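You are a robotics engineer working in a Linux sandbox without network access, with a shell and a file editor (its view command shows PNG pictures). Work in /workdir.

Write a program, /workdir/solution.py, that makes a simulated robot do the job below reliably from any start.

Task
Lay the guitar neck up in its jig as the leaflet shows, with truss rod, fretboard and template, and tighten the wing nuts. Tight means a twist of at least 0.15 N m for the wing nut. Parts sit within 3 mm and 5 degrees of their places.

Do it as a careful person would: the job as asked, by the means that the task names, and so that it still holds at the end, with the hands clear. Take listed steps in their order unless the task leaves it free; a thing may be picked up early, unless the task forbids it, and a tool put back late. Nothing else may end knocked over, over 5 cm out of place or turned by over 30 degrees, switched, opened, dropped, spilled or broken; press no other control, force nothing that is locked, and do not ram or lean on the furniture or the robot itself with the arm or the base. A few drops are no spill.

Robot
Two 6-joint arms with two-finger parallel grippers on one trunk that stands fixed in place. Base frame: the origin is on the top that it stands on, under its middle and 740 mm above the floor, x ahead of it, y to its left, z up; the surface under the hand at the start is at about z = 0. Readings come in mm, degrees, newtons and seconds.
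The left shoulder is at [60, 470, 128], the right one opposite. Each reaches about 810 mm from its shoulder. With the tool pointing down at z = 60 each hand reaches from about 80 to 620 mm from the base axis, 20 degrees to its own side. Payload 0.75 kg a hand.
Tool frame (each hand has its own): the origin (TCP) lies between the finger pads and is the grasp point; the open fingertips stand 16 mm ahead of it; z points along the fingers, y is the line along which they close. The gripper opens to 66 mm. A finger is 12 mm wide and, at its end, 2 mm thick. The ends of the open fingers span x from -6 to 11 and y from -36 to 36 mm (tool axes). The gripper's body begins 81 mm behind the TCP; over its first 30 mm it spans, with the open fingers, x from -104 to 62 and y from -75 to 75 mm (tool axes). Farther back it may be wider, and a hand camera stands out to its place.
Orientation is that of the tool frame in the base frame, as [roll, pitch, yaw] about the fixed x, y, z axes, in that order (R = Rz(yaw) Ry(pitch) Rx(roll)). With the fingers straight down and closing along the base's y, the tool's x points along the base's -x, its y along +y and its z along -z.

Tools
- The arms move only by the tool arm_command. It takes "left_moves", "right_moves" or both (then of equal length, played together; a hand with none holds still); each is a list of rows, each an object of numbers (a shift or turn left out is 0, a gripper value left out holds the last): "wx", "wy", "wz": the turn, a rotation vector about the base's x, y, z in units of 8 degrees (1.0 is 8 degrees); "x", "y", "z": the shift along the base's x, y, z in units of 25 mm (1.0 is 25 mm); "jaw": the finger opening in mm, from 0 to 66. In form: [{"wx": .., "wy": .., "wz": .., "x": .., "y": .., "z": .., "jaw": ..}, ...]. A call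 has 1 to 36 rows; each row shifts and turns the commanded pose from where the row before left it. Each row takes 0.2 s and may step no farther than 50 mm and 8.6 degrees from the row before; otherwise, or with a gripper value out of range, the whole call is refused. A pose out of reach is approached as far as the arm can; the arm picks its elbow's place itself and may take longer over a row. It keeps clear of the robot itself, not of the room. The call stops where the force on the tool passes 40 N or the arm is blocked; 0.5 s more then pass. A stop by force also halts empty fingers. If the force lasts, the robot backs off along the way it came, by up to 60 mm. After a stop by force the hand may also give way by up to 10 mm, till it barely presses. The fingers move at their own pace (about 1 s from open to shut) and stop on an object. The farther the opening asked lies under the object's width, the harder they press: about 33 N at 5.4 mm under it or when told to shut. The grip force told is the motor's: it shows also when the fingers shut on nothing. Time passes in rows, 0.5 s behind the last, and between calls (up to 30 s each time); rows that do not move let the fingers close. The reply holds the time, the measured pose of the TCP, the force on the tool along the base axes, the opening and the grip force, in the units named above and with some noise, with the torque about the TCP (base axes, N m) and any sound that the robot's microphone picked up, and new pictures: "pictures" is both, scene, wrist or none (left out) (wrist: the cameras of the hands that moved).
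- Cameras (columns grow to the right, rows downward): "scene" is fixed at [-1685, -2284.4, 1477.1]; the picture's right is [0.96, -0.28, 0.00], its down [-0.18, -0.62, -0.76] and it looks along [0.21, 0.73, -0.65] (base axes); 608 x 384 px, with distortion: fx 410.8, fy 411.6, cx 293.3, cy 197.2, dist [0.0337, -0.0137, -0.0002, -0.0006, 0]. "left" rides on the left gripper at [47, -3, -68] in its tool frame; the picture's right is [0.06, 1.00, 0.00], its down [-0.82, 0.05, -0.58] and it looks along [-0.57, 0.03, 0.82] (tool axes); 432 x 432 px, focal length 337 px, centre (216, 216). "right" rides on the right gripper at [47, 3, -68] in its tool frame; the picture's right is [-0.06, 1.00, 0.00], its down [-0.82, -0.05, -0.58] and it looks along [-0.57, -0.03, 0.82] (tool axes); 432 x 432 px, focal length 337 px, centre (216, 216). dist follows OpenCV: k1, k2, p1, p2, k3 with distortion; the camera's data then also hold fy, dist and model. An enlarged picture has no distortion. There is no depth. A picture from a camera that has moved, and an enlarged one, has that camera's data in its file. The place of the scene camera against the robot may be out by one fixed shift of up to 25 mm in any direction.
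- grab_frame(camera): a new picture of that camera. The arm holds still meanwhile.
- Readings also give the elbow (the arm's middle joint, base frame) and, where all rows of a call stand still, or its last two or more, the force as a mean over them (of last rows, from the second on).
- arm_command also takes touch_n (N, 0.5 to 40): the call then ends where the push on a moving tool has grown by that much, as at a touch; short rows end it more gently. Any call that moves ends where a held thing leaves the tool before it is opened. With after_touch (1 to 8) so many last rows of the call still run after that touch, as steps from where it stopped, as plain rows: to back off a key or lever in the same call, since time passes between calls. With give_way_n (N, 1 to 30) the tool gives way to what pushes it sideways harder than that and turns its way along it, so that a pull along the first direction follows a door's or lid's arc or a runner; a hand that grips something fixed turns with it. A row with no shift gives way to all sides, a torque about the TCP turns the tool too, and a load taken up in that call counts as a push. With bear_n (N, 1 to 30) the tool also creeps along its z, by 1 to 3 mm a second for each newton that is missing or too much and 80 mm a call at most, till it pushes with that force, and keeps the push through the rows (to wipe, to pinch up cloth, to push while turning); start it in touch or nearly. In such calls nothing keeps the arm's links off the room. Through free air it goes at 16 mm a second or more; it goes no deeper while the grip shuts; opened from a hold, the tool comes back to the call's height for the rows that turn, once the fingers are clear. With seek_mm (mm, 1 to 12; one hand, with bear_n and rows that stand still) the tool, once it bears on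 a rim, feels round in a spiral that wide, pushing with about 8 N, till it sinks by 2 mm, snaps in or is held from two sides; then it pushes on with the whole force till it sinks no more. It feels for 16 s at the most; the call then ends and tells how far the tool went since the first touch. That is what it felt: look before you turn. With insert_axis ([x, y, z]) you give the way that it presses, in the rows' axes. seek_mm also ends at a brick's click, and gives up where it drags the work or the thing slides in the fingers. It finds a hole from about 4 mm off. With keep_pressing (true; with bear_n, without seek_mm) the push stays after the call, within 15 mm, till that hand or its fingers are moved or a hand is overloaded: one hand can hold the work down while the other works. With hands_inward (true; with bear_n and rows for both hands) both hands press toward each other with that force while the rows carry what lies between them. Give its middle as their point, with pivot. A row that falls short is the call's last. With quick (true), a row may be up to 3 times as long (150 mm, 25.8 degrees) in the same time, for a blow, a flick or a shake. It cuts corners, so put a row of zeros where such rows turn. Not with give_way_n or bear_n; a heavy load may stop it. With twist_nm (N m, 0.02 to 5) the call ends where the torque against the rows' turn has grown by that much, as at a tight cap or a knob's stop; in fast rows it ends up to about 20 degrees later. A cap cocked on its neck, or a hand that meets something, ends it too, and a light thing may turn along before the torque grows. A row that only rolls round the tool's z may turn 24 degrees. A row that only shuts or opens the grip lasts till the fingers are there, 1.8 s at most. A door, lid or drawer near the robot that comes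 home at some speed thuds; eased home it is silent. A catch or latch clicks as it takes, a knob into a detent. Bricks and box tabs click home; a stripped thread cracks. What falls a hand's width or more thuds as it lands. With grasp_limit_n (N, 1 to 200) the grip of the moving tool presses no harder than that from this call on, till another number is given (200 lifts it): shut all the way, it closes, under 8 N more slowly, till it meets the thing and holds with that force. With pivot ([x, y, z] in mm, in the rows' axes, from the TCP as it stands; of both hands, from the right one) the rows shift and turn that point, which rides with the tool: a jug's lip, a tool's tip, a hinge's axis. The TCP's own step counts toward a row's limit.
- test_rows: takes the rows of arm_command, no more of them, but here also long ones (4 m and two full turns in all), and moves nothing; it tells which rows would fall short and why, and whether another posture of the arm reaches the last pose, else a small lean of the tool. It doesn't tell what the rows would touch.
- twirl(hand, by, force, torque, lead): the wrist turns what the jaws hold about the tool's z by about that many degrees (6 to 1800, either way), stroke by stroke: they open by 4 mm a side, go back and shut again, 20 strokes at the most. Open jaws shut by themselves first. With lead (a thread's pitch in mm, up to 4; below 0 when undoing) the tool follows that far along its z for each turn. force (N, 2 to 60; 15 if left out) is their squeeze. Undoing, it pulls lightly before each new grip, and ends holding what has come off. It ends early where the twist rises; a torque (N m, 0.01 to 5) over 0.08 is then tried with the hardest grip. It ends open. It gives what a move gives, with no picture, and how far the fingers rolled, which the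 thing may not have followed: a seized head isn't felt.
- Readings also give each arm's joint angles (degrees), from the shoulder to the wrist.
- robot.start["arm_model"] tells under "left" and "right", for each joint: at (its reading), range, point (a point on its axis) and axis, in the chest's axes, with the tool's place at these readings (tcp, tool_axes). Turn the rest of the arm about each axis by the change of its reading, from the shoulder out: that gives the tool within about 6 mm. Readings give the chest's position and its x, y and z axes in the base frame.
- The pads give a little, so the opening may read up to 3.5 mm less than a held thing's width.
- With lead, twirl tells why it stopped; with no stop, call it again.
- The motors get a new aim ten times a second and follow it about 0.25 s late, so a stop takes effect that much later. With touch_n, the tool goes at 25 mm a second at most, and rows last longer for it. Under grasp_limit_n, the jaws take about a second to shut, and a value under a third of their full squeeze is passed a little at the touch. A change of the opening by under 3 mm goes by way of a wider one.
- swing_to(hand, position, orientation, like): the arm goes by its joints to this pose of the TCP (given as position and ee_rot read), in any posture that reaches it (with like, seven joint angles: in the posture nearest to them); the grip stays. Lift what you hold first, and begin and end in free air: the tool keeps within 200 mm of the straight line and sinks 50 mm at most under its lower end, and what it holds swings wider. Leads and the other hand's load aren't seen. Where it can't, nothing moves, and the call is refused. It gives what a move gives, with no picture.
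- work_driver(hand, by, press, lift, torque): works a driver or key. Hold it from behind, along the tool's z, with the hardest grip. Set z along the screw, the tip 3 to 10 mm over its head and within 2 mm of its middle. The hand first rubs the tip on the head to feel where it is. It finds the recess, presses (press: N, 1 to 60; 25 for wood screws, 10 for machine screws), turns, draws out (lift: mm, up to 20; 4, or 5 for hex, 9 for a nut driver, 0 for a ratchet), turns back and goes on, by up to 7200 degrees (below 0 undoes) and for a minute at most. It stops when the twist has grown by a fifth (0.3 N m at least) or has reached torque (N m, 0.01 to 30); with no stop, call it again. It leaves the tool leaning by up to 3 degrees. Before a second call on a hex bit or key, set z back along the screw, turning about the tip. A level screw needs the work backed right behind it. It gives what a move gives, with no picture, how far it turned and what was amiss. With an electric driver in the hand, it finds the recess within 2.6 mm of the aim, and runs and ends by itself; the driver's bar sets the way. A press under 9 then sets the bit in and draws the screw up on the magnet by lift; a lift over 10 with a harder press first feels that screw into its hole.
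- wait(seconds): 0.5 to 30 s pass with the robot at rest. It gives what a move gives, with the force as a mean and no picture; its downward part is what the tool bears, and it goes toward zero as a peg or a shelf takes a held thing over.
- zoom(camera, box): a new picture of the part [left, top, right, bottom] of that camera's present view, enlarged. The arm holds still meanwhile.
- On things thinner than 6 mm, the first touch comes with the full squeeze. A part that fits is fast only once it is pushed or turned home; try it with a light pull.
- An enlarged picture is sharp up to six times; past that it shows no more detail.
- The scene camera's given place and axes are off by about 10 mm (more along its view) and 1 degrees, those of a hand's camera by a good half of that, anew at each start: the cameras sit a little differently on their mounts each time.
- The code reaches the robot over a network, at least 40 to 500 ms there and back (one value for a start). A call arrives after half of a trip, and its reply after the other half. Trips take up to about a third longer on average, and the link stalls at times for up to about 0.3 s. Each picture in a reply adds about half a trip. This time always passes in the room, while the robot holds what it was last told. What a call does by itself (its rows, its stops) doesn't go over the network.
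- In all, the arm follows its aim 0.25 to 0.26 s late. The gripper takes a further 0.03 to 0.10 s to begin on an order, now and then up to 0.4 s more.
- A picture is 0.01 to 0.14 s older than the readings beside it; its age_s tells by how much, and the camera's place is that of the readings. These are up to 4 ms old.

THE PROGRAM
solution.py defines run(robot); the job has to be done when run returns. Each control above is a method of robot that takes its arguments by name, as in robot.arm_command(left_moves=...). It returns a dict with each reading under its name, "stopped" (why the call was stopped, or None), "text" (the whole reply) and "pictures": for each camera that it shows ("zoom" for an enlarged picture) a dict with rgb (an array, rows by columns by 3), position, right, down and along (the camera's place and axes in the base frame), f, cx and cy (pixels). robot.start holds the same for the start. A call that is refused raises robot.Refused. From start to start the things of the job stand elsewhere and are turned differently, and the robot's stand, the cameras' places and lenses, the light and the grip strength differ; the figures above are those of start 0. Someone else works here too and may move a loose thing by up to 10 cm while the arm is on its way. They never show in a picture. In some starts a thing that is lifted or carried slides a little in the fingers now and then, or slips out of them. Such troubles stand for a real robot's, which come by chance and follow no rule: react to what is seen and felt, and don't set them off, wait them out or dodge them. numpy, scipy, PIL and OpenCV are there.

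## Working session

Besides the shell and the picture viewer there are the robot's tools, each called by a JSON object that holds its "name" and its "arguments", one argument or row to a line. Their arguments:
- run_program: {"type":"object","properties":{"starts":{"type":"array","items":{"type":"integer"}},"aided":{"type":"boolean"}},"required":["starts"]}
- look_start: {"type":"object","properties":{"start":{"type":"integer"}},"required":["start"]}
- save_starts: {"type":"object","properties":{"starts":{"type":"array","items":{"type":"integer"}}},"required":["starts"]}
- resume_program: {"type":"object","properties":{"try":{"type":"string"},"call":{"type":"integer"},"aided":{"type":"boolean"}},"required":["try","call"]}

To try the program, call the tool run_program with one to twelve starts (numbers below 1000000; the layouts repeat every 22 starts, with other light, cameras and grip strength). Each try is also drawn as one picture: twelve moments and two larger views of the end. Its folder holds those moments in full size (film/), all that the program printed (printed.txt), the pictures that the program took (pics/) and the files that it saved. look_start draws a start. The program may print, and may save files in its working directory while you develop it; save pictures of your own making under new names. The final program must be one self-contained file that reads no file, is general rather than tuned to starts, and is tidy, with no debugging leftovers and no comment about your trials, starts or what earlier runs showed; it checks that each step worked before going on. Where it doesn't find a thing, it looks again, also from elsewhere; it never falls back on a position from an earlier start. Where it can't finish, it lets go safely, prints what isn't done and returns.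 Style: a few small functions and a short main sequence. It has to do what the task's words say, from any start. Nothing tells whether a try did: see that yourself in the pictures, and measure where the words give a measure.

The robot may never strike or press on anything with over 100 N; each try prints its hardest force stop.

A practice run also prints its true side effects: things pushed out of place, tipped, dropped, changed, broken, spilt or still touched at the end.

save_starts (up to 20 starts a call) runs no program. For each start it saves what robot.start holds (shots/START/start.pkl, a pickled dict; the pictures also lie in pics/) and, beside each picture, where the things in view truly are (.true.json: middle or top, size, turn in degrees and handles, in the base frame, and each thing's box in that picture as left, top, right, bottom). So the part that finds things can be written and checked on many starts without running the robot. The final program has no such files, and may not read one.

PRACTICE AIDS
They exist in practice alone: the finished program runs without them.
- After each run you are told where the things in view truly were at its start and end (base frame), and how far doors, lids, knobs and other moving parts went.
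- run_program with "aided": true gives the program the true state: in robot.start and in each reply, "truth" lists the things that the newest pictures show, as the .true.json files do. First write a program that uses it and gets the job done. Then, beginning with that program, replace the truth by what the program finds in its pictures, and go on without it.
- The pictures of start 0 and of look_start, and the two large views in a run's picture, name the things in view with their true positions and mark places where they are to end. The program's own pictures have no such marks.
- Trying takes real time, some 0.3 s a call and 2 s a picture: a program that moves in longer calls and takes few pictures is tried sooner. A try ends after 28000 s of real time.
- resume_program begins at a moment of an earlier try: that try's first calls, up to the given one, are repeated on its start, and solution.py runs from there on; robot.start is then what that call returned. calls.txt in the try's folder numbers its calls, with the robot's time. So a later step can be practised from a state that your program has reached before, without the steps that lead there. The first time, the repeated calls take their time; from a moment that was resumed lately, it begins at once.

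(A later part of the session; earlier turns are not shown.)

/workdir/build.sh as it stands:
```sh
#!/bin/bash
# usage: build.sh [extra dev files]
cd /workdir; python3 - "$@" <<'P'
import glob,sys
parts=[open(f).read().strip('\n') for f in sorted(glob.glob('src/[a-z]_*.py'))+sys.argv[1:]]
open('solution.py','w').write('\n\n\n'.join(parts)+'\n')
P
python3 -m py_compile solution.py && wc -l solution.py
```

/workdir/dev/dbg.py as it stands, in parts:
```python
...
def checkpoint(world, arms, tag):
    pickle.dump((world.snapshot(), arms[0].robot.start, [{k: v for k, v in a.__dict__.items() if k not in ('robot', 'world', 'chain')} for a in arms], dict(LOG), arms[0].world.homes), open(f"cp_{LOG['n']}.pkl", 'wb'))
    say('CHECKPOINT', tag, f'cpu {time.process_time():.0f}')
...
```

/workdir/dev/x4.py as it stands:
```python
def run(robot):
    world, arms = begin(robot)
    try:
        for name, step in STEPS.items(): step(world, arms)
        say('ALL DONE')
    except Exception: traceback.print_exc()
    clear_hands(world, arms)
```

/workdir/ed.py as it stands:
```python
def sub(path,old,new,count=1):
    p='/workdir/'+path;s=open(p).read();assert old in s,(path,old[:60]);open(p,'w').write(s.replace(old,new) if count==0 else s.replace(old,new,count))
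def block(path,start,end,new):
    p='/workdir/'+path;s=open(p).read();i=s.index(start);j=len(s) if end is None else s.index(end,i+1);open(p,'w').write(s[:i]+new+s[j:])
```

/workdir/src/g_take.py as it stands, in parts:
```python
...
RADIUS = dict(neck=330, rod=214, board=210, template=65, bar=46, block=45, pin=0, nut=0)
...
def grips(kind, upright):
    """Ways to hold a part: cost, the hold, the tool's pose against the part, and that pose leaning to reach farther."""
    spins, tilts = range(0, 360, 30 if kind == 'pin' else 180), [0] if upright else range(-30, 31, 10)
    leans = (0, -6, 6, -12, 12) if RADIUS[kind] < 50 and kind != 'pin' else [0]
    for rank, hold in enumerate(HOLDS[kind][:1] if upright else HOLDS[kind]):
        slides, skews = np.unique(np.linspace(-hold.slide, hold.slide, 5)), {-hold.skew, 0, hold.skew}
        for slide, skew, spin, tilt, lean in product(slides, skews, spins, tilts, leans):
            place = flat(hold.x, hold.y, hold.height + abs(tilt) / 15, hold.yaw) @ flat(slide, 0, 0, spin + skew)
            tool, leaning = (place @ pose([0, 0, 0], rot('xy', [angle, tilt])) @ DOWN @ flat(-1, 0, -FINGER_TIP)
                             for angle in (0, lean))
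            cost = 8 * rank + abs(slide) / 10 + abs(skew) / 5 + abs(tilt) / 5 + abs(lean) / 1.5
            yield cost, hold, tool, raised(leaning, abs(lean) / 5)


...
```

```bash
cd /workdir; sed -i "s/if k not in ('robot', 'world', 'chain')/if k not in ('robot', 'world', 'chain', 'hold')/" dev/dbg.py; ./build.sh dev/dbg.py dev/x4.py; for k in 0 1; do OMP_NUM_THREADS=1 python3 dev/fake.py $k > /tmp/f$k.txt 2>&1 & done; wait; for k in 0 1; do grep -E "plan|CHECK|Trace|Error|Trouble|ALL|FAKE" /tmp/f$k.txt | cut -c1-200; tail -5 /tmp/f$k.txt; done
```

```text
1713 solution.py
[22 34s] CHECKPOINT survey cpu 2
[22 34s] plan neck (237.0,136.0,0.0 yaw -89.00 tilt 0.00) ('left', 51.3, '(26.0,0.0,19.5 yaw 0.00 tilt 0.00)', '(368.0,162.6,17.8 yaw -90.00 tilt 0.00)')
[47 75s] CHECKPOINT neck cpu 4
[47 75s] plan rod (473.0,351.0,12.0 yaw -90.00 tilt 0.00) ('left', 5.8, '(1.0,0.0,21.0 yaw 0.00 tilt 0.00)', '(368.0,256.1,29.1 yaw -90.00 tilt 0.00)')
[71 116s] CHECKPOINT rod cpu 5
[71 116s] plan pin 0 (398.5,-258.1,9.0 yaw -69.00 tilt 0.00) None
[71 116s] plan block (378.0,-266.0,0.0 yaw -69.00 tilt 0.00) ('right', 32, '(0.0,1.0,20.5 yaw 90.00 tilt 0.00)', '(200.0,0.0,0.0 yaw 0.00 tilt 0.00)')
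[91 150s] CHECKPOINT SET DOWN block(200.0,-0.0,0.0 yaw 0.00 tilt 0.00) cpu 7
[91 150s] plan pin 0 (200.0,22.0,9.0 yaw 0.00 tilt 0.00) ('left', 6, '(1.0,0.0,33.5 yaw 0.00 tilt 0.00)', '(384.0,465.1,29.1 yaw -90.00 tilt 0.00)')
[115 190s] CHECKPOINT pin 0 cpu 9
[115 190s] plan pin 1 (200.0,-22.0,9.0 yaw 0.00 tilt 0.00) ('left', 6, '(-1.0,0.0,33.5 yaw 180.00 tilt 0.00)', '(354.0,80.1,29.1 yaw 30.00 tilt 0.00)')
[138 227s] CHECKPOINT pin 1 cpu 12
[138 227s] plan block (200.0,-0.0,0.0 yaw 0.00 tilt 0.00) ('right', 32, '(0.0,1.0,20.5 yaw 90.00 tilt 0.00)', '(378.0,-266.0,0.0 yaw -69.00 tilt 0.00)')
[157 260s] CHECKPOINT SET DOWN block(378.0,-266.0,0.0 yaw -69.00 tilt 0.00) cpu 13
[157 260s] plan board (536.0,351.0,12.0 yaw -90.00 tilt 0.00) ('left', 49.5, '(1.0,0.0,17.3 yaw 0.00 tilt 0.00)', '(368.0,255.6,39.6 yaw -90.00 tilt 0.00)')
[183 304s] CHECKPOINT board cpu 14
[186 309s] plan template (486.0,-149.0,12.0 yaw -90.00 tilt 0.00) ('right', 54, '(-1.0,1.4,17.3 yaw -176.00 tilt 0.00)', '(368.0,-66.9,33.6 yaw -90.00 tilt 0.00)')
[208 345s] CHECKPOINT template cpu 16
[208 345s] plan bar 0 (626.0,-204.0,0.0 yaw 58.00 tilt 0.00) None
[208 345s] plan bar 1 (515.0,47.0,0.0 yaw -86.00 tilt 0.00) ('left', 24, '(-0.0,-4.7,21.2 yaw 90.00 tilt 20.00)', '(368.0,370.0,45.6 yaw -90.00 tilt 0.00)')
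[208 345s] plan bar 1 (515.0,47.0,0.0 yaw -86.00 tilt 0.00) ('left', 24, '(-0.0,-4.7,21.2 yaw 90.00 tilt 20.00)', '(368.0,370.0,45.6 yaw -90.00 tilt 0.00)')
[235 390s] CHECKPOINT bar 1 cpu 19
[235 390s] plan bar 0 (626.0,-204.0,0.0 yaw 58.00 tilt 0.00) None
[235 390s] plan bar 0 (626.0,-204.0,0.0 yaw 58.00 tilt 0.00) None
[235 390s] plan bar 0 (626.0,-204.0,0.0 yaw 58.00 tilt 0.00) ('right', 24, '(0.0,9.1,19.8 yaw 90.00 tilt 30.00)', '(200.0,0.0,0.0 yaw 90.00 tilt 0.00)')
[254 423s] CHECKPOINT SET DOWN bar 0(200.0,0.0,0.0 yaw 90.00 tilt 0.00) cpu 22
[254 423s] plan bar 0 (200.0,0.0,0.0 yaw 90.00 tilt 0.00) ('left', 24, '(0.0,1.0,20.5 yaw 90.00 tilt 0.00)', '(368.0,170.0,45.6 yaw -90.00 tilt 0.00)')
[281 467s] CHECKPOINT bar 0 cpu 25
[281 467s] plan nut 0 (348.0,555.0,0.0 yaw 33.00 tilt 0.00) ('left', 14.2, '(1.0,0.0,16.5 yaw 0.00 tilt 0.00)', '(414.0,370.0,68.0 yaw 120.00 tilt 0.00)')
[281 467s] plan nut 1 (402.0,608.0,0.0 yaw 105.00 tilt 0.00) ('left', 14.2, '(-1.0,0.0,16.5 yaw 180.00 tilt 0.00)', '(414.0,370.0,68.0 yaw -60.00 tilt 0.00)')
[281 467s] plan nut 2 (190.0,330.0,0.0 yaw 0.00 tilt 0.00) ('left', 14.2, '(1.0,-3.4,18.5 yaw 0.00 tilt 12.00)', '(414.0,370.0,68.0 yaw 120.00 tilt 0.00)')
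[281 467s] plan nut 3 (75.0,620.0,0.0 yaw 40.00 tilt 0.00) ('left', 14.2, '(-0.2,3.6,18.5 yaw 20.00 tilt 12.00)', '(414.0,370.0,68.0 yaw 90.00 tilt 0.00)')
[281 467s] plan nut 0 (348.0,555.0,0.0 yaw 33.00 tilt 0.00) ('left', 14.2, '(1.0,0.0,16.5 yaw 0.00 tilt 0.00)', '(414.0,370.0,68.0 yaw 120.00 tilt 0.00)')
[332 583s] CHECKPOINT started nut 0 cpu 28
[332 583s] plan nut 2 (190.0,330.0,0.0 yaw 0.00 tilt 0.00) ('left', 14.2, '(1.0,-3.4,18.5 yaw 0.00 tilt 12.00)', '(322.0,370.0,68.0 yaw 120.00 tilt 0.00)')
[332 583s] plan nut 1 (402.0,608.0,0.0 yaw 105.00 tilt 0.00) ('left', 14.2, '(1.0,0.0,16.5 yaw 0.00 tilt 0.00)', '(322.0,370.0,68.0 yaw 120.00 tilt 0.00)')
[332 583s] plan nut 3 (75.0,620.0,0.0 yaw 40.00 tilt 0.00) ('left', 14.2, '(-0.2,3.6,18.5 yaw 20.00 tilt 12.00)', '(322.0,370.0,68.0 yaw 90.00 tilt 0.00)')
[332 583s] plan nut 2 (190.0,330.0,0.0 yaw 0.00 tilt 0.00) ('left', 14.2, '(1.0,-3.4,18.5 yaw 0.00 tilt 12.00)', '(322.0,370.0,68.0 yaw 120.00 tilt 0.00)')
[387 705s] CHECKPOINT started nut 2 cpu 31
[387 705s] plan nut 1 (402.0,608.0,0.0 yaw 105.00 tilt 0.00) ('left', 14.2, '(1.0,0.0,16.5 yaw 0.00 tilt 0.00)', '(414.0,170.0,68.0 yaw 90.00 tilt 0.00)')
[387 705s] plan nut 3 (75.0,620.0,0.0 yaw 40.00 tilt 0.00) ('left', 14.2, '(-0.2,3.6,18.5 yaw 20.00 tilt 12.00)', '(414.0,170.0,68.0 yaw 60.00 tilt 0.00)')
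[387 705s] plan nut 1 (402.0,608.0,0.0 yaw 105.00 tilt 0.00) ('left', 14.2, '(1.0,0.0,16.5 yaw 0.00 tilt 0.00)', '(414.0,170.0,68.0 yaw 90.00 tilt 0.00)')
[438 820s] CHECKPOINT started nut 1 cpu 34
[438 820s] plan nut 3 (75.0,620.0,0.0 yaw 40.00 tilt 0.00) ('left', 14.2, '(-0.2,3.6,18.5 yaw 20.00 tilt 12.00)', '(322.0,170.0,68.0 yaw 60.00 tilt 0.00)')
[438 820s] plan nut 3 (75.0,620.0,0.0 yaw 40.00 tilt 0.00) ('left', 14.2, '(-0.2,3.6,18.5 yaw 20.00 tilt 12.00)', '(322.0,170.0,68.0 yaw 60.00 tilt 0.00)')
[493 942s] CHECKPOINT started nut 3 cpu 36
[518 1000s] CHECKPOINT TIGHT nut 3 cpu 37
[537 1041s] CHECKPOINT TIGHT nut 1 cpu 37
[556 1083s] CHECKPOINT TIGHT nut 2 cpu 38
[575 1124s] CHECKPOINT TIGHT nut 0 cpu 38
[575 1124s] ALL DONE
[572 1117s] ON STUD nut 0 True z 0.4 
[573 1120s] jaw 54 tool [413.92 369.78  83.09] give [0. 0. 0. 0. 0. 0.] F [0, 0, 0] M [0, 0, 0] w 54
[574 1122s] lift 45.0 tool [419.38 370.7  141.75] give [-0.  0. -0. -0. -0. -0.] F [0, 0, 0] M [0, 0, 0] w 54
[575 1124s] CHECKPOINT TIGHT nut 0 cpu 38
[575 1124s] ALL DONE
[22 34s] CHECKPOINT survey cpu 2
[22 34s] plan neck (145.0,-12.0,0.0 yaw 89.00 tilt 0.00) ('right', 51.3, '(26.0,0.0,19.5 yaw 0.00 tilt 0.00)', '(368.0,-37.4,17.8 yaw -90.00 tilt 0.00)')
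[48 84s] CHECKPOINT neck cpu 4
[48 84s] plan rod (473.0,150.0,12.0 yaw -90.00 tilt 0.00) ('left', 5.8, '(1.0,0.0,21.0 yaw 0.00 tilt 0.00)', '(368.0,56.1,29.1 yaw -90.00 tilt 0.00)')
[73 126s] CHECKPOINT rod cpu 5
[73 126s] plan pin 0 (254.7,-487.8,9.0 yaw -100.00 tilt 0.00) None
[73 126s] plan block (233.0,-484.0,0.0 yaw -100.00 tilt 0.00) ('right', 32, '(0.0,3.9,20.7 yaw 90.00 tilt 10.00)', '(200.0,0.0,0.0 yaw 60.00 tilt 0.00)')
[92 159s] CHECKPOINT SET DOWN block(200.0,-0.0,0.0 yaw 60.00 tilt 0.00) cpu 7
[92 159s] plan pin 0 (180.9,11.0,9.0 yaw 60.00 tilt 0.00) ('left', 6, '(-0.5,0.9,33.5 yaw 120.00 tilt 0.00)', '(384.0,265.1,29.1 yaw -90.00 tilt 0.00)')
[116 199s] CHECKPOINT pin 0 cpu 10
[116 199s] plan pin 1 (219.0,-11.0,9.0 yaw 60.00 tilt 0.00) ('right', 6, '(1.0,0.0,33.5 yaw 0.00 tilt 0.00)', '(354.0,-119.9,29.1 yaw -60.00 tilt 0.00)')
[140 238s] CHECKPOINT pin 1 cpu 12
[140 238s] plan block (200.0,-0.0,0.0 yaw 60.00 tilt 0.00) ('right', 32, '(0.0,1.0,20.5 yaw 90.00 tilt 0.00)', '(233.0,-484.0,0.0 yaw -100.00 tilt 0.00)')
[158 269s] CHECKPOINT SET DOWN block(233.0,-484.0,0.0 yaw -100.00 tilt 0.00) cpu 13
[158 269s] plan board (536.0,150.0,12.0 yaw -90.00 tilt 0.00) ('left', 49.5, '(1.0,0.0,17.3 yaw 0.00 tilt 0.00)', '(368.0,55.6,39.6 yaw -90.00 tilt 0.00)')
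[184 313s] CHECKPOINT board cpu 14
[187 318s] plan template (560.0,-380.0,12.0 yaw -69.00 tilt 0.00) ('right', 54, '(-1.0,1.4,17.3 yaw -176.00 tilt 0.00)', '(368.0,-266.9,33.6 yaw -90.00 tilt 0.00)')
[209 354s] CHECKPOINT template cpu 15
[209 354s] plan bar 0 (658.0,-300.0,0.0 yaw 155.00 tilt 0.00) None
[209 354s] plan bar 1 (260.0,-146.0,0.0 yaw 178.00 tilt 0.00) ('left', 24, '(-0.0,-4.7,21.2 yaw 90.00 tilt 20.00)', '(368.0,170.0,45.6 yaw -90.00 tilt 0.00)')
[209 354s] plan bar 1 (260.0,-146.0,0.0 yaw 178.00 tilt 0.00) ('left', 24, '(-0.0,-4.7,21.2 yaw 90.00 tilt 20.00)', '(368.0,170.0,45.6 yaw -90.00 tilt 0.00)')
[236 399s] CHECKPOINT bar 1 cpu 19
[236 399s] plan bar 0 (658.0,-300.0,0.0 yaw 155.00 tilt 0.00) ('right', 24, '(0.0,4.7,21.2 yaw -90.00 tilt 20.00)', '(368.0,-30.0,45.6 yaw 90.00 tilt 0.00)')
[236 399s] plan bar 0 (658.0,-300.0,0.0 yaw 155.00 tilt 0.00) ('right', 24, '(0.0,4.7,21.2 yaw -90.00 tilt 20.00)', '(368.0,-30.0,45.6 yaw 90.00 tilt 0.00)')
[263 443s] CHECKPOINT bar 0 cpu 21
[263 443s] plan nut 0 (608.0,231.0,0.0 yaw 64.00 tilt 0.00) ('left', 14.2, '(-1.0,1.7,17.6 yaw 180.00 tilt 6.00)', '(414.0,170.0,68.0 yaw -90.00 tilt 0.00)')
[263 443s] plan nut 1 (185.0,500.0,0.0 yaw 105.00 tilt 0.00) None
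[263 443s] plan nut 2 (301.0,410.0,0.0 yaw 0.00 tilt 0.00) ('left', 14.2, '(1.0,0.0,16.5 yaw 0.00 tilt 0.00)', '(414.0,170.0,68.0 yaw 90.00 tilt 0.00)')
[263 443s] plan nut 3 (75.0,620.0,0.0 yaw 40.00 tilt 0.00) ('left', 14.2, '(-0.2,3.6,18.5 yaw 20.00 tilt 12.00)', '(414.0,170.0,68.0 yaw 60.00 tilt 0.00)')
[263 443s] plan nut 0 (608.0,231.0,0.0 yaw 64.00 tilt 0.00) ('left', 14.2, '(-1.0,1.7,17.6 yaw 180.00 tilt 6.00)', '(414.0,170.0,68.0 yaw -90.00 tilt 0.00)')
[316 563s] CHECKPOINT started nut 0 cpu 24
[316 563s] plan nut 2 (301.0,410.0,0.0 yaw 0.00 tilt 0.00) ('left', 14.2, '(1.0,0.0,16.5 yaw 0.00 tilt 0.00)', '(322.0,170.0,68.0 yaw 90.00 tilt 0.00)')
[316 563s] plan nut 3 (75.0,620.0,0.0 yaw 40.00 tilt 0.00) ('left', 14.2, '(-0.2,3.6,18.5 yaw 20.00 tilt 12.00)', '(322.0,170.0,68.0 yaw 60.00 tilt 0.00)')
[316 563s] plan nut 1 (185.0,500.0,0.0 yaw 105.00 tilt 0.00) None
[316 563s] plan nut 2 (301.0,410.0,0.0 yaw 0.00 tilt 0.00) ('left', 14.2, '(1.0,0.0,16.5 yaw 0.00 tilt 0.00)', '(322.0,170.0,68.0 yaw 90.00 tilt 0.00)')
[375 692s] CHECKPOINT started nut 2 cpu 27
[375 692s] plan nut 3 (75.0,620.0,0.0 yaw 40.00 tilt 0.00) None
[375 692s] plan nut 1 (185.0,500.0,0.0 yaw 105.00 tilt 0.00) None
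[375 692s] plan nut 1 (185.0,500.0,0.0 yaw 105.00 tilt 0.00) None
[375 692s] plan nut 1 (185.0,500.0,0.0 yaw 105.00 tilt 0.00) ('left', 34, '(-0.0,-6.6,26.5 yaw -90.00 tilt 20.00)', '(200.0,0.0,0.0 yaw 120.00 tilt 0.00)')
[393 721s] CHECKPOINT SET DOWN nut 1(199.9,-0.3,0.0 yaw 120.00 tilt 0.00) cpu 28
[393 721s] plan nut 1 (199.9,-0.3,0.0 yaw 120.00 tilt 0.00) ('right', 14.2, '(1.0,0.0,16.5 yaw 0.00 tilt 0.00)', '(414.0,-30.0,68.0 yaw 180.00 tilt 0.00)')
[446 841s] CHECKPOINT started nut 1 cpu 31
[446 841s] plan nut 3 (75.0,620.0,0.0 yaw 40.00 tilt 0.00) ('left', 14.2, '(-0.2,3.6,18.5 yaw 20.00 tilt 12.00)', '(322.0,-30.0,68.0 yaw 60.00 tilt 0.00)')
[446 841s] plan nut 3 (75.0,620.0,0.0 yaw 40.00 tilt 0.00) ('left', 14.2, '(-0.2,3.6,18.5 yaw 20.00 tilt 12.00)', '(322.0,-30.0,68.0 yaw 60.00 tilt 0.00)')
[498 957s] CHECKPOINT started nut 3 cpu 33
[523 1015s] CHECKPOINT TIGHT nut 3 cpu 34
[543 1059s] CHECKPOINT TIGHT nut 1 cpu 35
[563 1102s] CHECKPOINT TIGHT nut 2 cpu 36
[582 1144s] CHECKPOINT TIGHT nut 0 cpu 37
[582 1144s] ALL DONE
[579 1137s] ON STUD nut 0 True z 0.4 
[580 1140s] jaw 54 tool [413.86 169.84  83.1 ] give [0. 0. 0. 0. 0. 0.] F [0, 0, 0] M [0, 0, 0] w 54
[581 1142s] lift 45.0 tool [418.82 169.37 143.82] give [-0.  0. -0. -0. -0. -0.] F [0, 0, 0] M [0, 0, 0] w 54
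[582 1144s] CHECKPOINT TIGHT nut 0 cpu 37
[582 1144s] ALL DONE
```

```bash
cd /workdir; python3 - <<'E'
from ed import *
sub('src/g_take.py',"if RADIUS[kind] < 50 and kind != 'pin' else [0]","if RADIUS[kind] < 50 and kind != 'pin' and not upright else [0]")
E
./build.sh dev/dbg.py dev/x4.py
```

```text
1713 solution.py
```

{"name": "run_program", "arguments": {
  "starts": [2,3,8,19],
  "aided": true
}}

```text
start 2: the program ran to its end; ended at 230 s after 135 calls; force stops 0; side effects: none; picture: runs/018_start2/film.png
truly, at the start (base frame, mm): routed neck blank middle [227.0, -75.0, 13.0], turned -87.0 degrees; truss rod middle [459.0, 142.0, 17.0], turned -90.0 degrees; locating pin middle [388.0, -433.0, 22.0], turned 91.0 degrees; drilled fretboard middle [522.0, 142.0, 15.0], turned -90.0 degrees; peghead template middle [495.0, -343.0, 15.0], turned -87.0 degrees; clamp bar middle [514.0, -152.0, 8.0], turned -87.0 degrees; clamp bar middle [553.0, -213.0, 8.0], turned 102.0 degrees; fretboard rest middle [497.0, 142.0, 6.0], turned -90.0 degrees; pin block middle [366.0, -433.0, 9.0], turned -89.0 degrees; leaflet middle [698.0, 73.0, 133.0], turned -89.0 degrees; upper cross brace middle [368.0, 505.0, 8.0], turned 0.0 degrees
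truly, at the end (base frame, mm): routed neck blank middle [368.0, -38.0, 31.0], turned -90.0 degrees; truss rod middle [368.0, 55.0, 34.0], turned -90.0 degrees; locating pin middle [344.0, -434.0, 22.0], turned 91.0 degrees; locating pin middle [388.0, -433.0, 22.0], turned 91.0 degrees; drilled fretboard middle [522.0, 142.0, 15.0], turned -90.0 degrees; peghead template middle [495.0, -343.0, 15.0], turned -87.0 degrees; clamp bar middle [514.0, -152.0, 8.0], turned -87.0 degrees; clamp bar middle [553.0, -213.0, 8.0], turned 102.0 degrees; wing nut middle [196.0, 405.0, 9.0], turned 90.0 degrees; wing nut middle [280.0, 452.0, 9.0], turned -48.0 degrees; wing nut middle [347.0, 354.0, 9.0], turned -150.0 degrees; wing nut middle [248.0, 339.0, 9.0], turned -100.0 degrees; pin block middle [366.0, -433.0, 9.0], turned -89.0 degrees; upper cross brace middle [368.0, 505.0, 8.0], turned 0.0 degrees; template rest middle [496.0, -342.0, 6.0], turned -87.0 degrees; fretboard rest middle [497.0, 142.0, 6.0], turned -90.0 degrees
 0 z [30.0, 39.0] est (363.7,55.2,30.6 yaw -90.31 tilt 0.35)
[83 147s] settle left [-0.25  0.4  -0.87 -0.08  0.11 -0.14] lag [-0.14  0.51 -0.02 -0.35  0.17 -0.04]
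[84 149s] lower 10.0 tool [364.    54.3   56.72] give [ 0.13  0.37  4.67 -0.1  -0.    0.01] F [1.3, -1.3, 11.8] M [0.21, 0.29, -0.08] w 24.4
[84 149s] close in True [ 0.04 -0.44  5.07  0.12  0.01  0.15]
[85 150s] jaw 0 tool [360.11  51.62  56.93] give [-3.78 -2.32  4.88 -0.3   0.11 -0.3 ] F [-0.1, -1.0, 11.2] M [0.18, 0.18, 0.04] w 0.0
[85 150s] TAKE rod False
[86 152s] jaw 24 tool [359.41  50.92  57.14] give [-4.49 -3.02  5.08 -0.49  0.31 -0.3 ] F [1.1, 0.4, 0.2] M [-0.01, 0.05, 0.02] w 24.0
[87 154s] lift 45.0 tool [359.2   50.66  99.55] give [ -5.22   1.35 -19.52   1.91   1.53  -0.13] F [-0.3, 0.4, -4.0] M [-0.06, 0.02, 0.04] w 24.0
[90 157s] search 0.76:367,31,-90 0.73:367,3,-90 0.71:367,-32,91 0.65:367,-56,91 0.61:367,52,-90 0.61:367,-84,91
[90 157s] locate MISSING rod
[113 193s] search 0.54:362,54,-90 0.48:362,6,91 0.47:362,-19,91 0.45:362,-50,91 0.44:362,26,-90 0.43:362,-78,91
[113 193s] locate MISSING rod
[135 230s] search 0.60:368,-61,89 0.60:368,9,91 0.59:368,54,-90 0.59:368,-19,91 0.55:368,79,-90 0.54:368,-89,89
[135 230s] locate MISSING rod
Traceback (most recent call last):
  File "solution.py", line 1710, in run
    for name, step in STEPS.items(): step(world, arms)
                                     ~~~~^^^^^^^^^^^^^
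  File "solution.py", line 1569, in <lambda>
    'truss rod': lambda world, arms: fit_in(world, arms, 'rod', ROD_SEAT),
                                     ~~~~~~^^^^^^^^^^^^^^^^^^^^^^^^^^^^^^
  File "solution.py", line 1623, in new
    r = old(*a, **k); after(r, *a, **k); return r
  File "solution.py", line 1412, in fit_in
    arm, turned = present(world, arms, part, seat)
                  ~~~~~~~^^^^^^^^^^^^^^^^^^^^^^^^^
  File "solution.py", line 1394, in present
    way = fetch(world, arms, part, targets, kind_of(part) == 'nut')
  File "solution.py", line 1208, in fetch
    recover(world, arms, way.arm, part)
    ~~~~~~~^^^^^^^^^^^^^^^^^^^^^^^^^^^^
  File "solution.py", line 1623, in new
    r = old(*a, **k); after(r, *a, **k); return r
  File "solution.py", line 1216, in recover
    find_again(world, arms, arm, 'block' if world.parent[part] == 'block' else part)
    ~~~~~~~~~~^^^^^^^^^^^^^^^^^^^^^^^^^^^^^^^^^^^^^^^^^^^^^^^^^^^^^^^^^^^^^^^^^^^^^^
  File "solution.py", line 1072, in find_again
    raise Trouble(f'{part} is lost')
<run_path>.Trouble: rod is lost

start 3: the program ran to its end; ended at 872 s after 461 calls; force stops 0; side effects: none; picture: runs/018_start3/film.png
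truly, at the start (base frame, mm): routed neck blank middle [174.0, -31.0, 13.0], turned -95.0 degrees; truss rod middle [474.0, 230.0, 17.0], turned -93.0 degrees; drilled fretboard middle [537.0, 226.0, 15.0], turned -93.0 degrees; peghead template middle [554.0, -281.0, 15.0], turned -76.0 degrees; clamp bar middle [510.0, -55.0, 8.0], turned -93.0 degrees; clamp bar middle [514.0, -125.0, 8.0], turned 78.0 degrees; pin block middle [320.0, -359.0, 9.0], turned -87.0 degrees; fretboard rest middle [512.0, 227.0, 6.0], turned -93.0 degrees; leaflet middle [692.0, 72.0, 133.0], turned -90.0 degrees
truly, at the end (base frame, mm): routed neck blank middle [368.0, 62.0, 31.0], turned -90.0 degrees; drilled fretboard middle [368.0, 155.0, 43.0], turned -90.0 degrees; peghead template middle [367.0, -168.0, 37.0], turned -90.0 degrees; clamp bar middle [368.0, 271.0, 54.0], turned -90.0 degrees; clamp bar middle [367.0, 69.0, 54.0], turned 90.0 degrees; wing nut middle [53.0, 353.0, 9.0], turned -24.0 degrees; pin block middle [321.0, -358.0, 9.0], turned -87.0 degrees; upper cross brace middle [368.0, 605.0, 8.0], turned 0.0 degrees; lower cross brace middle [368.0, 655.0, 8.0], turned 0.0 degrees; fretboard rest middle [512.0, 227.0, 6.0], turned -93.0 degrees; template rest middle [555.0, -280.0, 6.0], turned -76.0 degrees; string pack middle [318.0, -710.0, 9.0], turned -93.0 degrees
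 None (48.9,351.0,-0.0 yaw 157.21 tilt 0.00)
[450 853s]     TRUE nut 3 [53.0, 353.0, 9.0] yaw -24.0 tilt 0 z [0.0, 18.0] est (48.9,351.0,-0.0 yaw 157.21 tilt 0.00)
[451 855s] NOTE arm_command None left hand out of reach, approached as far as the arm can: row 3 (row 3: the arm would meet the robot's body; short by 13.0 mm and 1.0 degrees)
[452 855s] look left 
[452 855s] sweep 0.66 [0 0] 0
[452 855s]    nut True None (48.9,351.0,-0.0 yaw 157.21 tilt 0.00)
[452 855s]     TRUE nut 3 [53.0, 353.0, 9.0] yaw -24.0 tilt 0 z [0.0, 18.0] est (48.9,351.0,-0.0 yaw 157.21 tilt 0.00)
[455 861s] NOTE arm_command None left hand out of reach, approached as far as the arm can: row 5 (row 5: the arm would meet the robot's body; short by 4.0 mm and 1.0 degrees)
[455 861s] settle left [-1.04  2.79 -2.51  0.77  0.04  0.31] lag [-0.46 -0.25 -0.16 -0.4   0.16 -0.6 ]
[455 861s] close in False [-5.37  0.74 14.79  0.45  0.66 -0.25]
[455 861s] TAKE nut 3 False
[456 863s] jaw 46 tool [ 49.55 338.87  43.2 ] give [-0.1   0.2  -0.2   0.09 -0.04 -0.  ] F [1.3, -1.3, 3.1] M [0.08, -0.02, -0.08] w 45.7
[457 865s] lift 45.0 tool [ 49.43 336.14  89.93] give [-1.04  4.72 -4.93  1.59 -0.17 -0.1 ] F [0.0, 0.2, -3.7] M [-0.08, 0.02, -0.02] w 45.7
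[460 868s] search 0.87:50,352,-33 0.51:86,421,-165 0.33:-69,283,84 0.32:-66,351,77 0.28:-69,414,-61 0.27:62,412,174
[460 868s] locate nut 3 (49.9,352.0,0.0 yaw -32.68 tilt 0.00) 
[460 868s] RECOVERED nut 3
[460 868s] plan nut 3 (49.9,352.0,0.0 yaw -32.68 tilt 0.00) None
Traceback (most recent call last):
  File "solution.py", line 1710, in run
    for name, step in STEPS.items(): step(world, arms)
                                     ~~~~^^^^^^^^^^^^^
  File "solution.py", line 1549, in fit_nuts
    started = [(start_nut(world, arms, nut, seat), nut) for nut, seat in in_turn(world, arms, NUTS, NUT_SEATS)]
                ~~~~~~~~~^^^^^^^^^^^^^^^^^^^^^^^^
  File "solution.py", line 1623, in new
    r = old(*a, **k); after(r, *a, **k); return r
  File "solution.py", line 1483, in start_nut
    arm = present(world, arms, nut, seat)[0]
          ~~~~~~~^^^^^^^^^^^^^^^^^^^^^^^^
  File "solution.py", line 1397, in present
    move_to(world, arms, load, middle_spots(world, load))
    ~~~~~~~^^^^^^^^^^^^^^^^^^^^^^^^^^^^^^^^^^^^^^^^^^^^^^
  File "solution.py", line 1623, in new
    r = old(*a, **k); after(r, *a, **k); return r
  File "solution.py", line 1361, in move_to
    raise Trouble(f'{part} cannot be set down')
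<run_path>.Trouble: nut 3 cannot be set down

start 8: the program ran to its end; ended at 300 s after 165 calls; force stops 0; side effects: none; picture: runs/018_start8/film.png
truly, at the start (base frame, mm): routed neck blank middle [171.0, -18.0, 13.0], turned 94.0 degrees; truss rod middle [461.0, 125.0, 17.0], turned -88.0 degrees; drilled fretboard middle [524.0, 127.0, 15.0], turned -88.0 degrees; peghead template middle [568.0, -348.0, 15.0], turned -106.0 degrees; clamp bar middle [508.0, -162.0, 8.0], turned -93.0 degrees; clamp bar middle [513.0, -215.0, 8.0], turned -90.0 degrees; fretboard rest middle [499.0, 126.0, 6.0], turned -88.0 degrees; leaflet middle [697.0, -8.0, 133.0], turned -91.0 degrees; pin block middle [334.0, -463.0, 9.0], turned -80.0 degrees
truly, at the end (base frame, mm): routed neck blank middle [369.0, -37.0, 31.0], turned -90.0 degrees; truss rod middle [368.0, 57.0, 34.0], turned -90.0 degrees; locating pin middle [312.0, -466.0, 22.0], turned 100.0 degrees; locating pin middle [356.0, -459.0, 22.0], turned 100.0 degrees; drilled fretboard middle [524.0, 127.0, 15.0], turned -88.0 degrees; peghead template middle [568.0, -348.0, 15.0], turned -106.0 degrees; clamp bar middle [508.0, -162.0, 8.0], turned -93.0 degrees; clamp bar middle [513.0, -215.0, 8.0], turned -90.0 degrees; wing nut middle [330.0, 402.0, 9.0], turned -112.0 degrees; wing nut middle [281.0, 471.0, 9.0], turned 171.0 degrees; wing nut middle [383.0, 449.0, 9.0], turned 160.0 degrees; pin block middle [334.0, -463.0, 9.0], turned -80.0 degrees; upper cross brace middle [368.0, 505.0, 8.0], turned 0.0 degrees; lower cross brace middle [368.0, 555.0, 8.0], turned 0.0 degrees; straight brace middle [518.0, 520.0, 8.0], turned -90.0 degrees; template rest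 middle [569.0, -348.0, 6.0], turned -106.0 degrees
.0, 39.0] est (369.9,63.2,31.1 yaw -89.33 tilt 0.29)
[113 216s] settle left [-0.93  0.13  0.07 -0.04  0.02  0.07] lag [-0.13  0.35  0.3  -0.13 -0.05 -0.41]
[114 217s] lower 9.0 tool [370.88  62.1   56.88] give [ 0.6  -0.1   4.28 -0.17 -0.12 -0.03] F [2.0, -1.7, 12.1] M [0.18, 0.27, -0.12] w 23.6
[114 217s] close in True [ 0.25 -1.08  4.72  0.12  0.16 -0.08]
[115 219s] jaw 0 tool [366.9   59.86  56.68] give [-3.41 -2.3   4.08 -0.28  0.19  0.06] F [-0.5, 0.2, 9.8] M [0.21, 0.12, -0.04] w 0.0
[115 219s] TAKE rod False
[116 221s] jaw 24 tool [367.    59.85  56.78] give [-3.31 -2.3   4.18 -0.38  0.18  0.06] F [-0.2, 1.3, -0.3] M [0.04, -0.03, 0.0] w 24.3
[117 223s] lift 45.0 tool [368.4   58.03  99.26] give [ -3.55  -0.24 -19.41   1.9    1.44   0.05] F [0.2, -0.7, -3.8] M [0.01, -0.06, -0.09] w 24.3
[120 226s] search 0.81:376,-9,91 0.72:376,19,91 0.70:376,40,-90 0.67:376,-37,91 0.61:376,-62,91 0.57:376,61,91
[120 226s] locate MISSING rod
[143 263s] search 0.66:368,62,-90 0.62:368,104,-90 0.61:368,37,91 0.53:368,124,91 0.52:368,12,91 0.51:368,-12,91
[143 263s] locate MISSING rod
[165 300s] search 0.55:379,-75,91 0.53:379,-50,91 0.52:376,65,-88 0.50:379,-26,91 0.50:379,2,91 0.49:376,93,-88
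[165 300s] locate MISSING rod
Traceback (most recent call last):
  File "solution.py", line 1710, in run
    for name, step in STEPS.items(): step(world, arms)
                                     ~~~~^^^^^^^^^^^^^
  File "solution.py", line 1569, in <lambda>
    'truss rod': lambda world, arms: fit_in(world, arms, 'rod', ROD_SEAT),
                                     ~~~~~~^^^^^^^^^^^^^^^^^^^^^^^^^^^^^^
  File "solution.py", line 1623, in new
    r = old(*a, **k); after(r, *a, **k); return r
  File "solution.py", line 1412, in fit_in
    arm, turned = present(world, arms, part, seat)
                  ~~~~~~~^^^^^^^^^^^^^^^^^^^^^^^^^
  File "solution.py", line 1394, in present
    way = fetch(world, arms, part, targets, kind_of(part) == 'nut')
  File "solution.py", line 1208, in fetch
    recover(world, arms, way.arm, part)
    ~~~~~~~^^^^^^^^^^^^^^^^^^^^^^^^^^^^
  File "solution.py", line 1623, in new
    r = old(*a, **k); after(r, *a, **k); return r
  File "solution.py", line 1216, in recover
    find_again(world, arms, arm, 'block' if world.parent[part] == 'block' else part)
    ~~~~~~~~~~^^^^^^^^^^^^^^^^^^^^^^^^^^^^^^^^^^^^^^^^^^^^^^^^^^^^^^^^^^^^^^^^^^^^^^
  File "solution.py", line 1072, in find_again
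    raise Trouble(f'{part} is lost')
<run_path>.Trouble: rod is lost

start 19: the program ran to its end; ended at 1052 s after 520 calls; force stops 11, the hardest at 46 N; side effects: none; picture: runs/018_start19/film.png
truly, at the start (base frame, mm): routed neck blank middle [155.0, -63.0, 13.0], turned -88.0 degrees; truss rod middle [425.0, 133.0, 17.0], turned -92.0 degrees; drilled fretboard middle [488.0, 131.0, 15.0], turned -92.0 degrees; peghead template middle [504.0, -382.0, 15.0], turned -83.0 degrees; clamp bar middle [463.0, -148.0, 8.0], turned -81.0 degrees; clamp bar middle [466.0, -227.0, 8.0], turned -96.0 degrees; fretboard rest middle [463.0, 132.0, 6.0], turned -92.0 degrees; leaflet middle [642.0, -23.0, 133.0], turned -90.0 degrees; pin block middle [295.0, -461.0, 9.0], turned -100.0 degrees
truly, at the end (base frame, mm): routed neck blank middle [173.0, -57.0, 26.0], turned -122.0 degrees; truss rod middle [425.0, 133.0, 17.0], turned -92.0 degrees; locating pin middle [273.0, -457.0, 22.0], turned 80.0 degrees; locating pin middle [317.0, -465.0, 22.0], turned 80.0 degrees; drilled fretboard middle [488.0, 131.0, 15.0], turned -92.0 degrees; peghead template middle [504.0, -382.0, 15.0], turned -83.0 degrees; clamp bar middle [463.0, -148.0, 8.0], turned -81.0 degrees; clamp bar middle [466.0, -227.0, 8.0], turned -96.0 degrees; wing nut middle [198.0, 392.0, 9.0], turned -79.0 degrees; wing nut middle [543.0, 399.0, 9.0], turned 96.0 degrees; pin block middle [295.0, -461.0, 9.0], turned -100.0 degrees; template rest middle [505.0, -381.0, 6.0], turned -83.0 degrees; fretboard rest middle [463.0, 132.0, 6.0], turned -92.0 degrees
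aw 66 tool [171.83 -85.25  66.93] give [27.43 -3.49  4.    0.24 -1.07 -7.05] F [9.6, -2.0, -0.1] M [0.6, -0.34, -2.65] w 66.1
[494 1015s] NOTE arm_command None stops so far: 11, the hardest at 46 N
[494 1015s] lift 45.0 tool [171.53 -82.29 108.06] give [ -3.98  -2.05 -17.78  -2.77   1.16   0.53] F [2.7, -0.7, -8.6] M [0.11, -0.09, -0.55] w 66.0
[495 1016s] NOTE arm_command None stops so far: 11, the hardest at 46 N
[496 1017s] NOTE swing_to None stops so far: 11, the hardest at 46 N
[497 1017s] search 0.51:177,-49,-123 0.47:156,-81,-123 0.46:191,-28,-123 0.44:142,-105,-123 0.42:205,-7,-123 0.41:125,-130,-123
[497 1017s] locate MISSING neck
[498 1020s] NOTE swing_to None stops so far: 11, the hardest at 46 N
[499 1023s] NOTE swing_to None stops so far: 11, the hardest at 46 N
[501 1025s] NOTE swing_to None stops so far: 11, the hardest at 46 N
[503 1029s] NOTE swing_to None stops so far: 11, the hardest at 46 N
[505 1031s] NOTE swing_to None stops so far: 11, the hardest at 46 N
[507 1034s] NOTE swing_to None stops so far: 11, the hardest at 46 N
[509 1036s] NOTE swing_to None stops so far: 11, the hardest at 46 N
[510 1039s] NOTE swing_to None stops so far: 11, the hardest at 46 N
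[512 1041s] NOTE swing_to None stops so far: 11, the hardest at 46 N
[514 1045s] NOTE swing_to None stops so far: 11, the hardest at 46 N
[516 1047s] NOTE swing_to None stops so far: 11, the hardest at 46 N
[518 1050s] NOTE swing_to None stops so far: 11, the hardest at 46 N
[520 1052s] NOTE swing_to None stops so far: 11, the hardest at 46 N
[520 1052s] search 0.74:176,-58,-122 0.61:190,-33,-122 0.55:158,-86,-122 0.54:204,-12,-122 0.45:141,-114,-122 0.44:218,12,-122
[520 1052s] locate neck (165.6,-58.3,0.0 yaw -121.86 tilt 0.01) 
[520 1052s] RECOVERED neck
Traceback (most recent call last):
  File "solution.py", line 1710, in run
    for name, step in STEPS.items(): step(world, arms)
                                     ~~~~^^^^^^^^^^^^^
  File "solution.py", line 1568, in <lambda>
    'neck': lambda world, arms: fit_in(world, arms, 'neck', NECK_SEAT),
                                ~~~~~~^^^^^^^^^^^^^^^^^^^^^^^^^^^^^^^^
  File "solution.py", line 1623, in new
    r = old(*a, **k); after(r, *a, **k); return r
  File "solution.py", line 1412, in fit_in
    arm, turned = present(world, arms, part, seat)
                  ~~~~~~~^^^^^^^^^^^^^^^^^^^^^^^^^
  File "solution.py", line 1406, in present
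    raise Trouble(f'{part} does not go in')
<run_path>.Trouble: neck does not go in
```

```bash
cd /workdir; grep -n "CHECKPOINT neck" runs/018_start2/printed.txt; sed -n '/CHECKPOINT neck/,/TAKE rod False/p' runs/018_start2/printed.txt | cut -c1-260; echo; sed -n '/CHECKPOINT neck/,/TAKE rod False/p' runs/018_start8/printed.txt | grep -E "INSERT|SEATED|look|TRUE|lower|SOUGHT" | cut -c1-260
```

```text
48:[48 93s] CHECKPOINT neck cpu 28
[48 93s] CHECKPOINT neck cpu 28
[48 93s] plan rod (456.1,138.8,12.0 yaw -90.36 tilt 0.00) ('left', 5.8, '(1.0,0.0,21.0 yaw 0.00 tilt 0.00)', '(364.5,53.7,29.1 yaw -90.43 tilt 0.05)')
[51 97s] look left jig:0.57 neck:0.89 rod:1.00 board:0.94 bar 0:1.00 bar 1:1.00
[51 97s]     TRUE rod [459.0, 142.0, 17.0] yaw -90.0 tilt 0 z [12.0, 21.0] est (455.5,138.8,12.0 yaw -90.32 tilt 0.00)
[53 100s] look left jig:0.77 rod:1.00 board:0.92
[53 100s]     TRUE rod [459.0, 142.0, 17.0] yaw -90.0 tilt 0 z [12.0, 21.0] est (455.7,139.0,12.0 yaw -90.33 tilt 0.01)
[54 102s] settle left [ 0.47  0.02  1.79 -0.22 -0.09 -0.03] lag [-0.2   0.46  0.05 -0.28  0.16 -0.13]
[55 104s] lower 7.3 tool [454.7  137.85  33.03] give [-0.55 -0.14 -0.39  0.    0.1   0.01] F [0.3, -0.8, 2.2] M [0.09, 0.04, -0.08] w 24.3
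[55 104s] close in True [ 0.04  1.1   0.03 -0.18 -0.23  0.05]
[56 105s] jaw 0 tool [454.11 137.65  32.25] give [-1.14 -0.34 -1.19 -0.09  0.2   0.01] F [-0.5, 0.4, 4.4] M [0.02, 0.0, -0.04] w 5.5
[57 107s] lift 45.0 tool [453.41 138.11  71.7 ] give [ -6.63   1.31 -22.48   1.64   2.15   0.01] F [0.3, 0.0, -4.9] M [-0.05, -0.06, 0.0] w 5.5
[57 107s] TAKE rod True
[58 107s] look left jig:0.78 neck:1.00 rod:0.86 board:0.84 rod in hand moved [-0.1   0.17 -1.07 -1.25  1.19 -0.02]
[58 107s]     TRUE rod [456.0, 143.0, 56.0] yaw -90.0 tilt 1 z [50.0, 62.0] est (453.3,139.3,51.8 yaw -90.24 tilt 1.57)
[60 112s] look left jig:1.00 neck:0.20 rod:0.88 rod in hand moved [-0.07  0.11 -1.23 -0.43  1.1   0.04]
[60 112s]     TRUE rod [367.0, 57.0, 69.0] yaw -90.0 tilt 2 z [60.0, 78.0] est (363.5,53.9,65.7 yaw -90.52 tilt 1.11)
[62 115s] look right jig:0.61 neck:0.78 rod:0.94 board:0.06 template:1.00 bar 0:1.00 bar 1:1.00 rod in hand moved [ 0.63 -0.01  0.28 -0.13 -1.56 -0.01]
[63 117s] settle left [-0.17 -0.08  0.94 -0.   -0.05  0.29] lag [-0.23  0.55  0.08 -0.24  0.09 -0.47]
[64 117s] look left jig:1.00 neck:1.00 rod:0.96 rod in hand moved [ 0.06  0.01 -0.18 -0.14  0.13 -0.  ]
[64 117s]     TRUE rod [368.0, 56.0, 47.0] yaw -90.0 tilt 2 z [40.0, 54.0] est (364.7,53.4,44.0 yaw -90.75 tilt 0.22)
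[65 117s] look right jig:0.44 neck:0.81 rod:1.00 board:1.00 bar 1:1.00 rod in hand moved [-0.25 -0.02  1.13 -0.07 -0.58 -0.02]
[67 122s] settle left [ 0.41 -0.07 -1.4  -0.02  0.08  0.02] lag [-0.2   0.46  0.25 -0.22 -0.06 -0.27]
[68 124s] lower 9.4 tool [364.51  52.37  56.89] give [ 0.03  0.16  2.61 -0.1  -0.12  0.1 ] F [2.1, -1.6, 6.0] M [0.17, 0.09, -0.06] w 5.5
[68 124s] INSERT rod True [-0.23 -0.19  7.69  0.19 -0.07  0.1 ]
[69 126s] jaw 24 tool [362.11  51.18  57.32] give [-2.39 -1.03  3.01 -0.19  0.18 -0.  ] F [-1.5, 0.9, -0.6] M [0.07, 0.09, 0.07] w 24.3
[70 128s] lift 45.0 tool [362.64  50.73  99.88] give [ -4.48   0.9  -19.3    1.8    1.55  -0.11] F [-0.8, 1.2, -4.3] M [-0.05, -0.11, -0.02] w 24.3
[73 132s] look left jig:0.52 neck:1.00 rod:0.98 board:0.83 template:0.71 bar 0:0.87 bar 1:0.78 block:0.75
[73 132s]     TRUE rod [368.0, 56.0, 34.0] yaw -90.0 tilt 0 z [30.0, 39.0] est (364.1,53.5,30.3 yaw -90.31 tilt 0.63)
[75 134s] look left jig:0.63 neck:1.00 rod:1.00 board:0.92 template:0.87 bar 0:0.92 bar 1:0.74 block:0.79
[75 134s]     TRUE rod [368.0, 56.0, 34.0] yaw -90.0 tilt 0 z [30.0, 39.0] est (363.8,53.2,30.9 yaw -90.19 tilt 0.62)
[77 137s] look left jig:0.50 neck:0.97 rod:1.00 board:0.76 template:0.11 bar 0:0.53 bar 1:0.67
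[77 137s]     TRUE rod [368.0, 56.0, 34.0] yaw -90.0 tilt 0 z [30.0, 39.0] est (363.5,53.3,31.4 yaw -90.16 tilt 0.37)
[77 137s] SEATED rod False [ 0.34 -0.36  1.98  0.06 -0.33  0.23]
[77 137s] plan rod (363.5,53.3,31.4 yaw -90.16 tilt 0.37) ('left', 5.8, '(1.0,0.0,21.0 yaw 0.00 tilt 0.00)', '(363.9,53.6,29.4 yaw -90.39 tilt 0.09)')
[80 142s] look left jig:0.75 neck:1.00 rod:0.86 template:0.10 bar 0:1.00 bar 1:0.50
[80 142s]     TRUE rod [368.0, 56.0, 34.0] yaw -90.0 tilt 0 z [30.0, 39.0] est (363.8,54.7,31.1 yaw -90.30 tilt 0.36)
[82 144s] look left jig:0.64 neck:1.00 rod:0.90
[82 144s]     TRUE rod [368.0, 56.0, 34.0] yaw -90.0 tilt 0 z [30.0, 39.0] est (363.7,55.2,30.6 yaw -90.31 tilt 0.35)
[83 147s] settle left [-0.25  0.4  -0.87 -0.08  0.11 -0.14] lag [-0.14  0.51 -0.02 -0.35  0.17 -0.04]
[84 149s] lower 10.0 tool [364.    54.3   56.72] give [ 0.13  0.37  4.67 -0.1  -0.    0.01] F [1.3, -1.3, 11.8] M [0.21, 0.29, -0.08] w 24.4
[84 149s] close in True [ 0.04 -0.44  5.07  0.12  0.01  0.15]
[85 150s] jaw 0 tool [360.11  51.62  56.93] give [-3.78 -2.32  4.88 -0.3   0.11 -0.3 ] F [-0.1, -1.0, 11.2] M [0.18, 0.18, 0.04] w 0.0
[85 150s] TAKE rod False

[74 152s] look left jig:0.68 neck:1.00 rod:1.00 board:0.92 bar 0:1.00 bar 1:0.75
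[74 152s]     TRUE rod [461.0, 125.0, 17.0] yaw -88.0 tilt 0 z [12.0, 21.0] est (462.8,128.8,12.0 yaw -87.16 tilt 0.00)
[76 155s] look left jig:0.92 neck:1.00 rod:0.95 board:0.92
[76 155s]     TRUE rod [461.0, 125.0, 17.0] yaw -88.0 tilt 0 z [12.0, 21.0] est (462.9,129.0,12.0 yaw -87.22 tilt 0.01)
[79 161s] lower 8.0 tool [462.19 127.25  34.26] give [-0.29 -0.56  0.5   0.1   0.2   0.02] F [0.0, -0.3, 1.3] M [0.03, 0.04, -0.03] w 24.2
[82 165s] look left jig:0.63 neck:1.00 rod:0.89 board:0.83 rod in hand moved [-0.09 -0.   -0.96 -0.85  0.41 -0.09]
[82 165s]     TRUE rod [460.0, 124.0, 56.0] yaw -88.0 tilt 1 z [49.0, 63.0] est (462.3,128.9,52.2 yaw -87.00 tilt 1.23)
[84 169s] look left jig:1.00 neck:1.00 rod:0.91 rod in hand moved [-0.07 -0.19 -1.85 -0.23  0.89 -0.11]
[84 169s]     TRUE rod [370.0, 57.0, 65.0] yaw -90.0 tilt 1 z [59.0, 71.0] est (372.0,60.5,62.7 yaw -89.32 tilt 1.27)
[86 172s] look right jig:0.77 neck:0.61 rod:0.86 board:0.06 bar 0:1.00 bar 1:1.00 rod in hand moved [-0.7  -0.01  0.79  0.15 -0.86  0.03]
[88 175s] look left jig:0.86 neck:1.00 rod:0.97 rod in hand moved [-0.14  0.07  0.08 -0.13 -0.18  0.09]
[88 175s]     TRUE rod [368.0, 56.0, 47.0] yaw -90.0 tilt 1 z [41.0, 54.0] est (370.6,58.4,44.4 yaw -89.50 tilt 0.08)
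[89 175s] look right jig:0.44 neck:0.85 rod:1.00 board:1.00 bar 1:1.00 rod in hand moved [-0.1  -0.    0.51  0.09 -0.4   0.01]
[95 187s] lower 7.7 tool [370.81  58.32  56.62] give [-0.57 -0.39  0.78 -0.13  0.05  0.2 ] F [1.1, -2.3, 4.7] M [0.06, -0.02, -0.1] w 5.4
[95 187s] INSERT rod True [ 0.59 -0.78  6.48 -0.01 -0.27  0.19]
[100 195s] look left jig:0.57 neck:1.00 rod:0.99 board:0.79 template:0.15 bar 0:0.82 bar 1:0.83
[100 195s]     TRUE rod [368.0, 57.0, 34.0] yaw -90.0 tilt 0 z [30.0, 39.0] est (371.0,59.7,30.5 yaw -89.32 tilt 0.61)
[102 198s] look left jig:0.65 neck:0.98 rod:1.00 board:0.87 template:1.00 bar 0:0.83 bar 1:1.00
[102 198s]     TRUE rod [368.0, 57.0, 34.0] yaw -90.0 tilt 0 z [30.0, 39.0] est (370.7,59.5,31.0 yaw -89.20 tilt 0.60)
[104 201s] look left jig:0.62 neck:0.95 rod:0.99 board:0.75 template:0.10 bar 0:0.45 bar 1:0.79
[104 201s]     TRUE rod [368.0, 57.0, 34.0] yaw -90.0 tilt 0 z [30.0, 39.0] est (370.5,59.7,31.5 yaw -89.18 tilt 0.36)
[104 201s] SEATED rod False [ 0.28 -0.36  2.01  0.06 -0.36  0.22]
[107 205s] look left jig:0.73 neck:1.00 rod:0.94 template:0.76 bar 0:0.80 bar 1:0.71
[107 205s]     TRUE rod [368.0, 57.0, 34.0] yaw -90.0 tilt 0 z [30.0, 39.0] est (370.1,62.8,31.3 yaw -89.42 tilt 0.30)
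[109 208s] look left jig:0.70 neck:1.00 rod:0.96 bar 0:1.00
[109 208s]     TRUE rod [368.0, 57.0, 34.0] yaw -90.0 tilt 0 z [30.0, 39.0] est (369.9,63.2,31.1 yaw -89.33 tilt 0.29)
[114 217s] lower 9.0 tool [370.88  62.1   56.88] give [ 0.6  -0.1   4.28 -0.17 -0.12 -0.03] F [2.0, -1.7, 12.1] M [0.18, 0.27, -0.12] w 23.6
```

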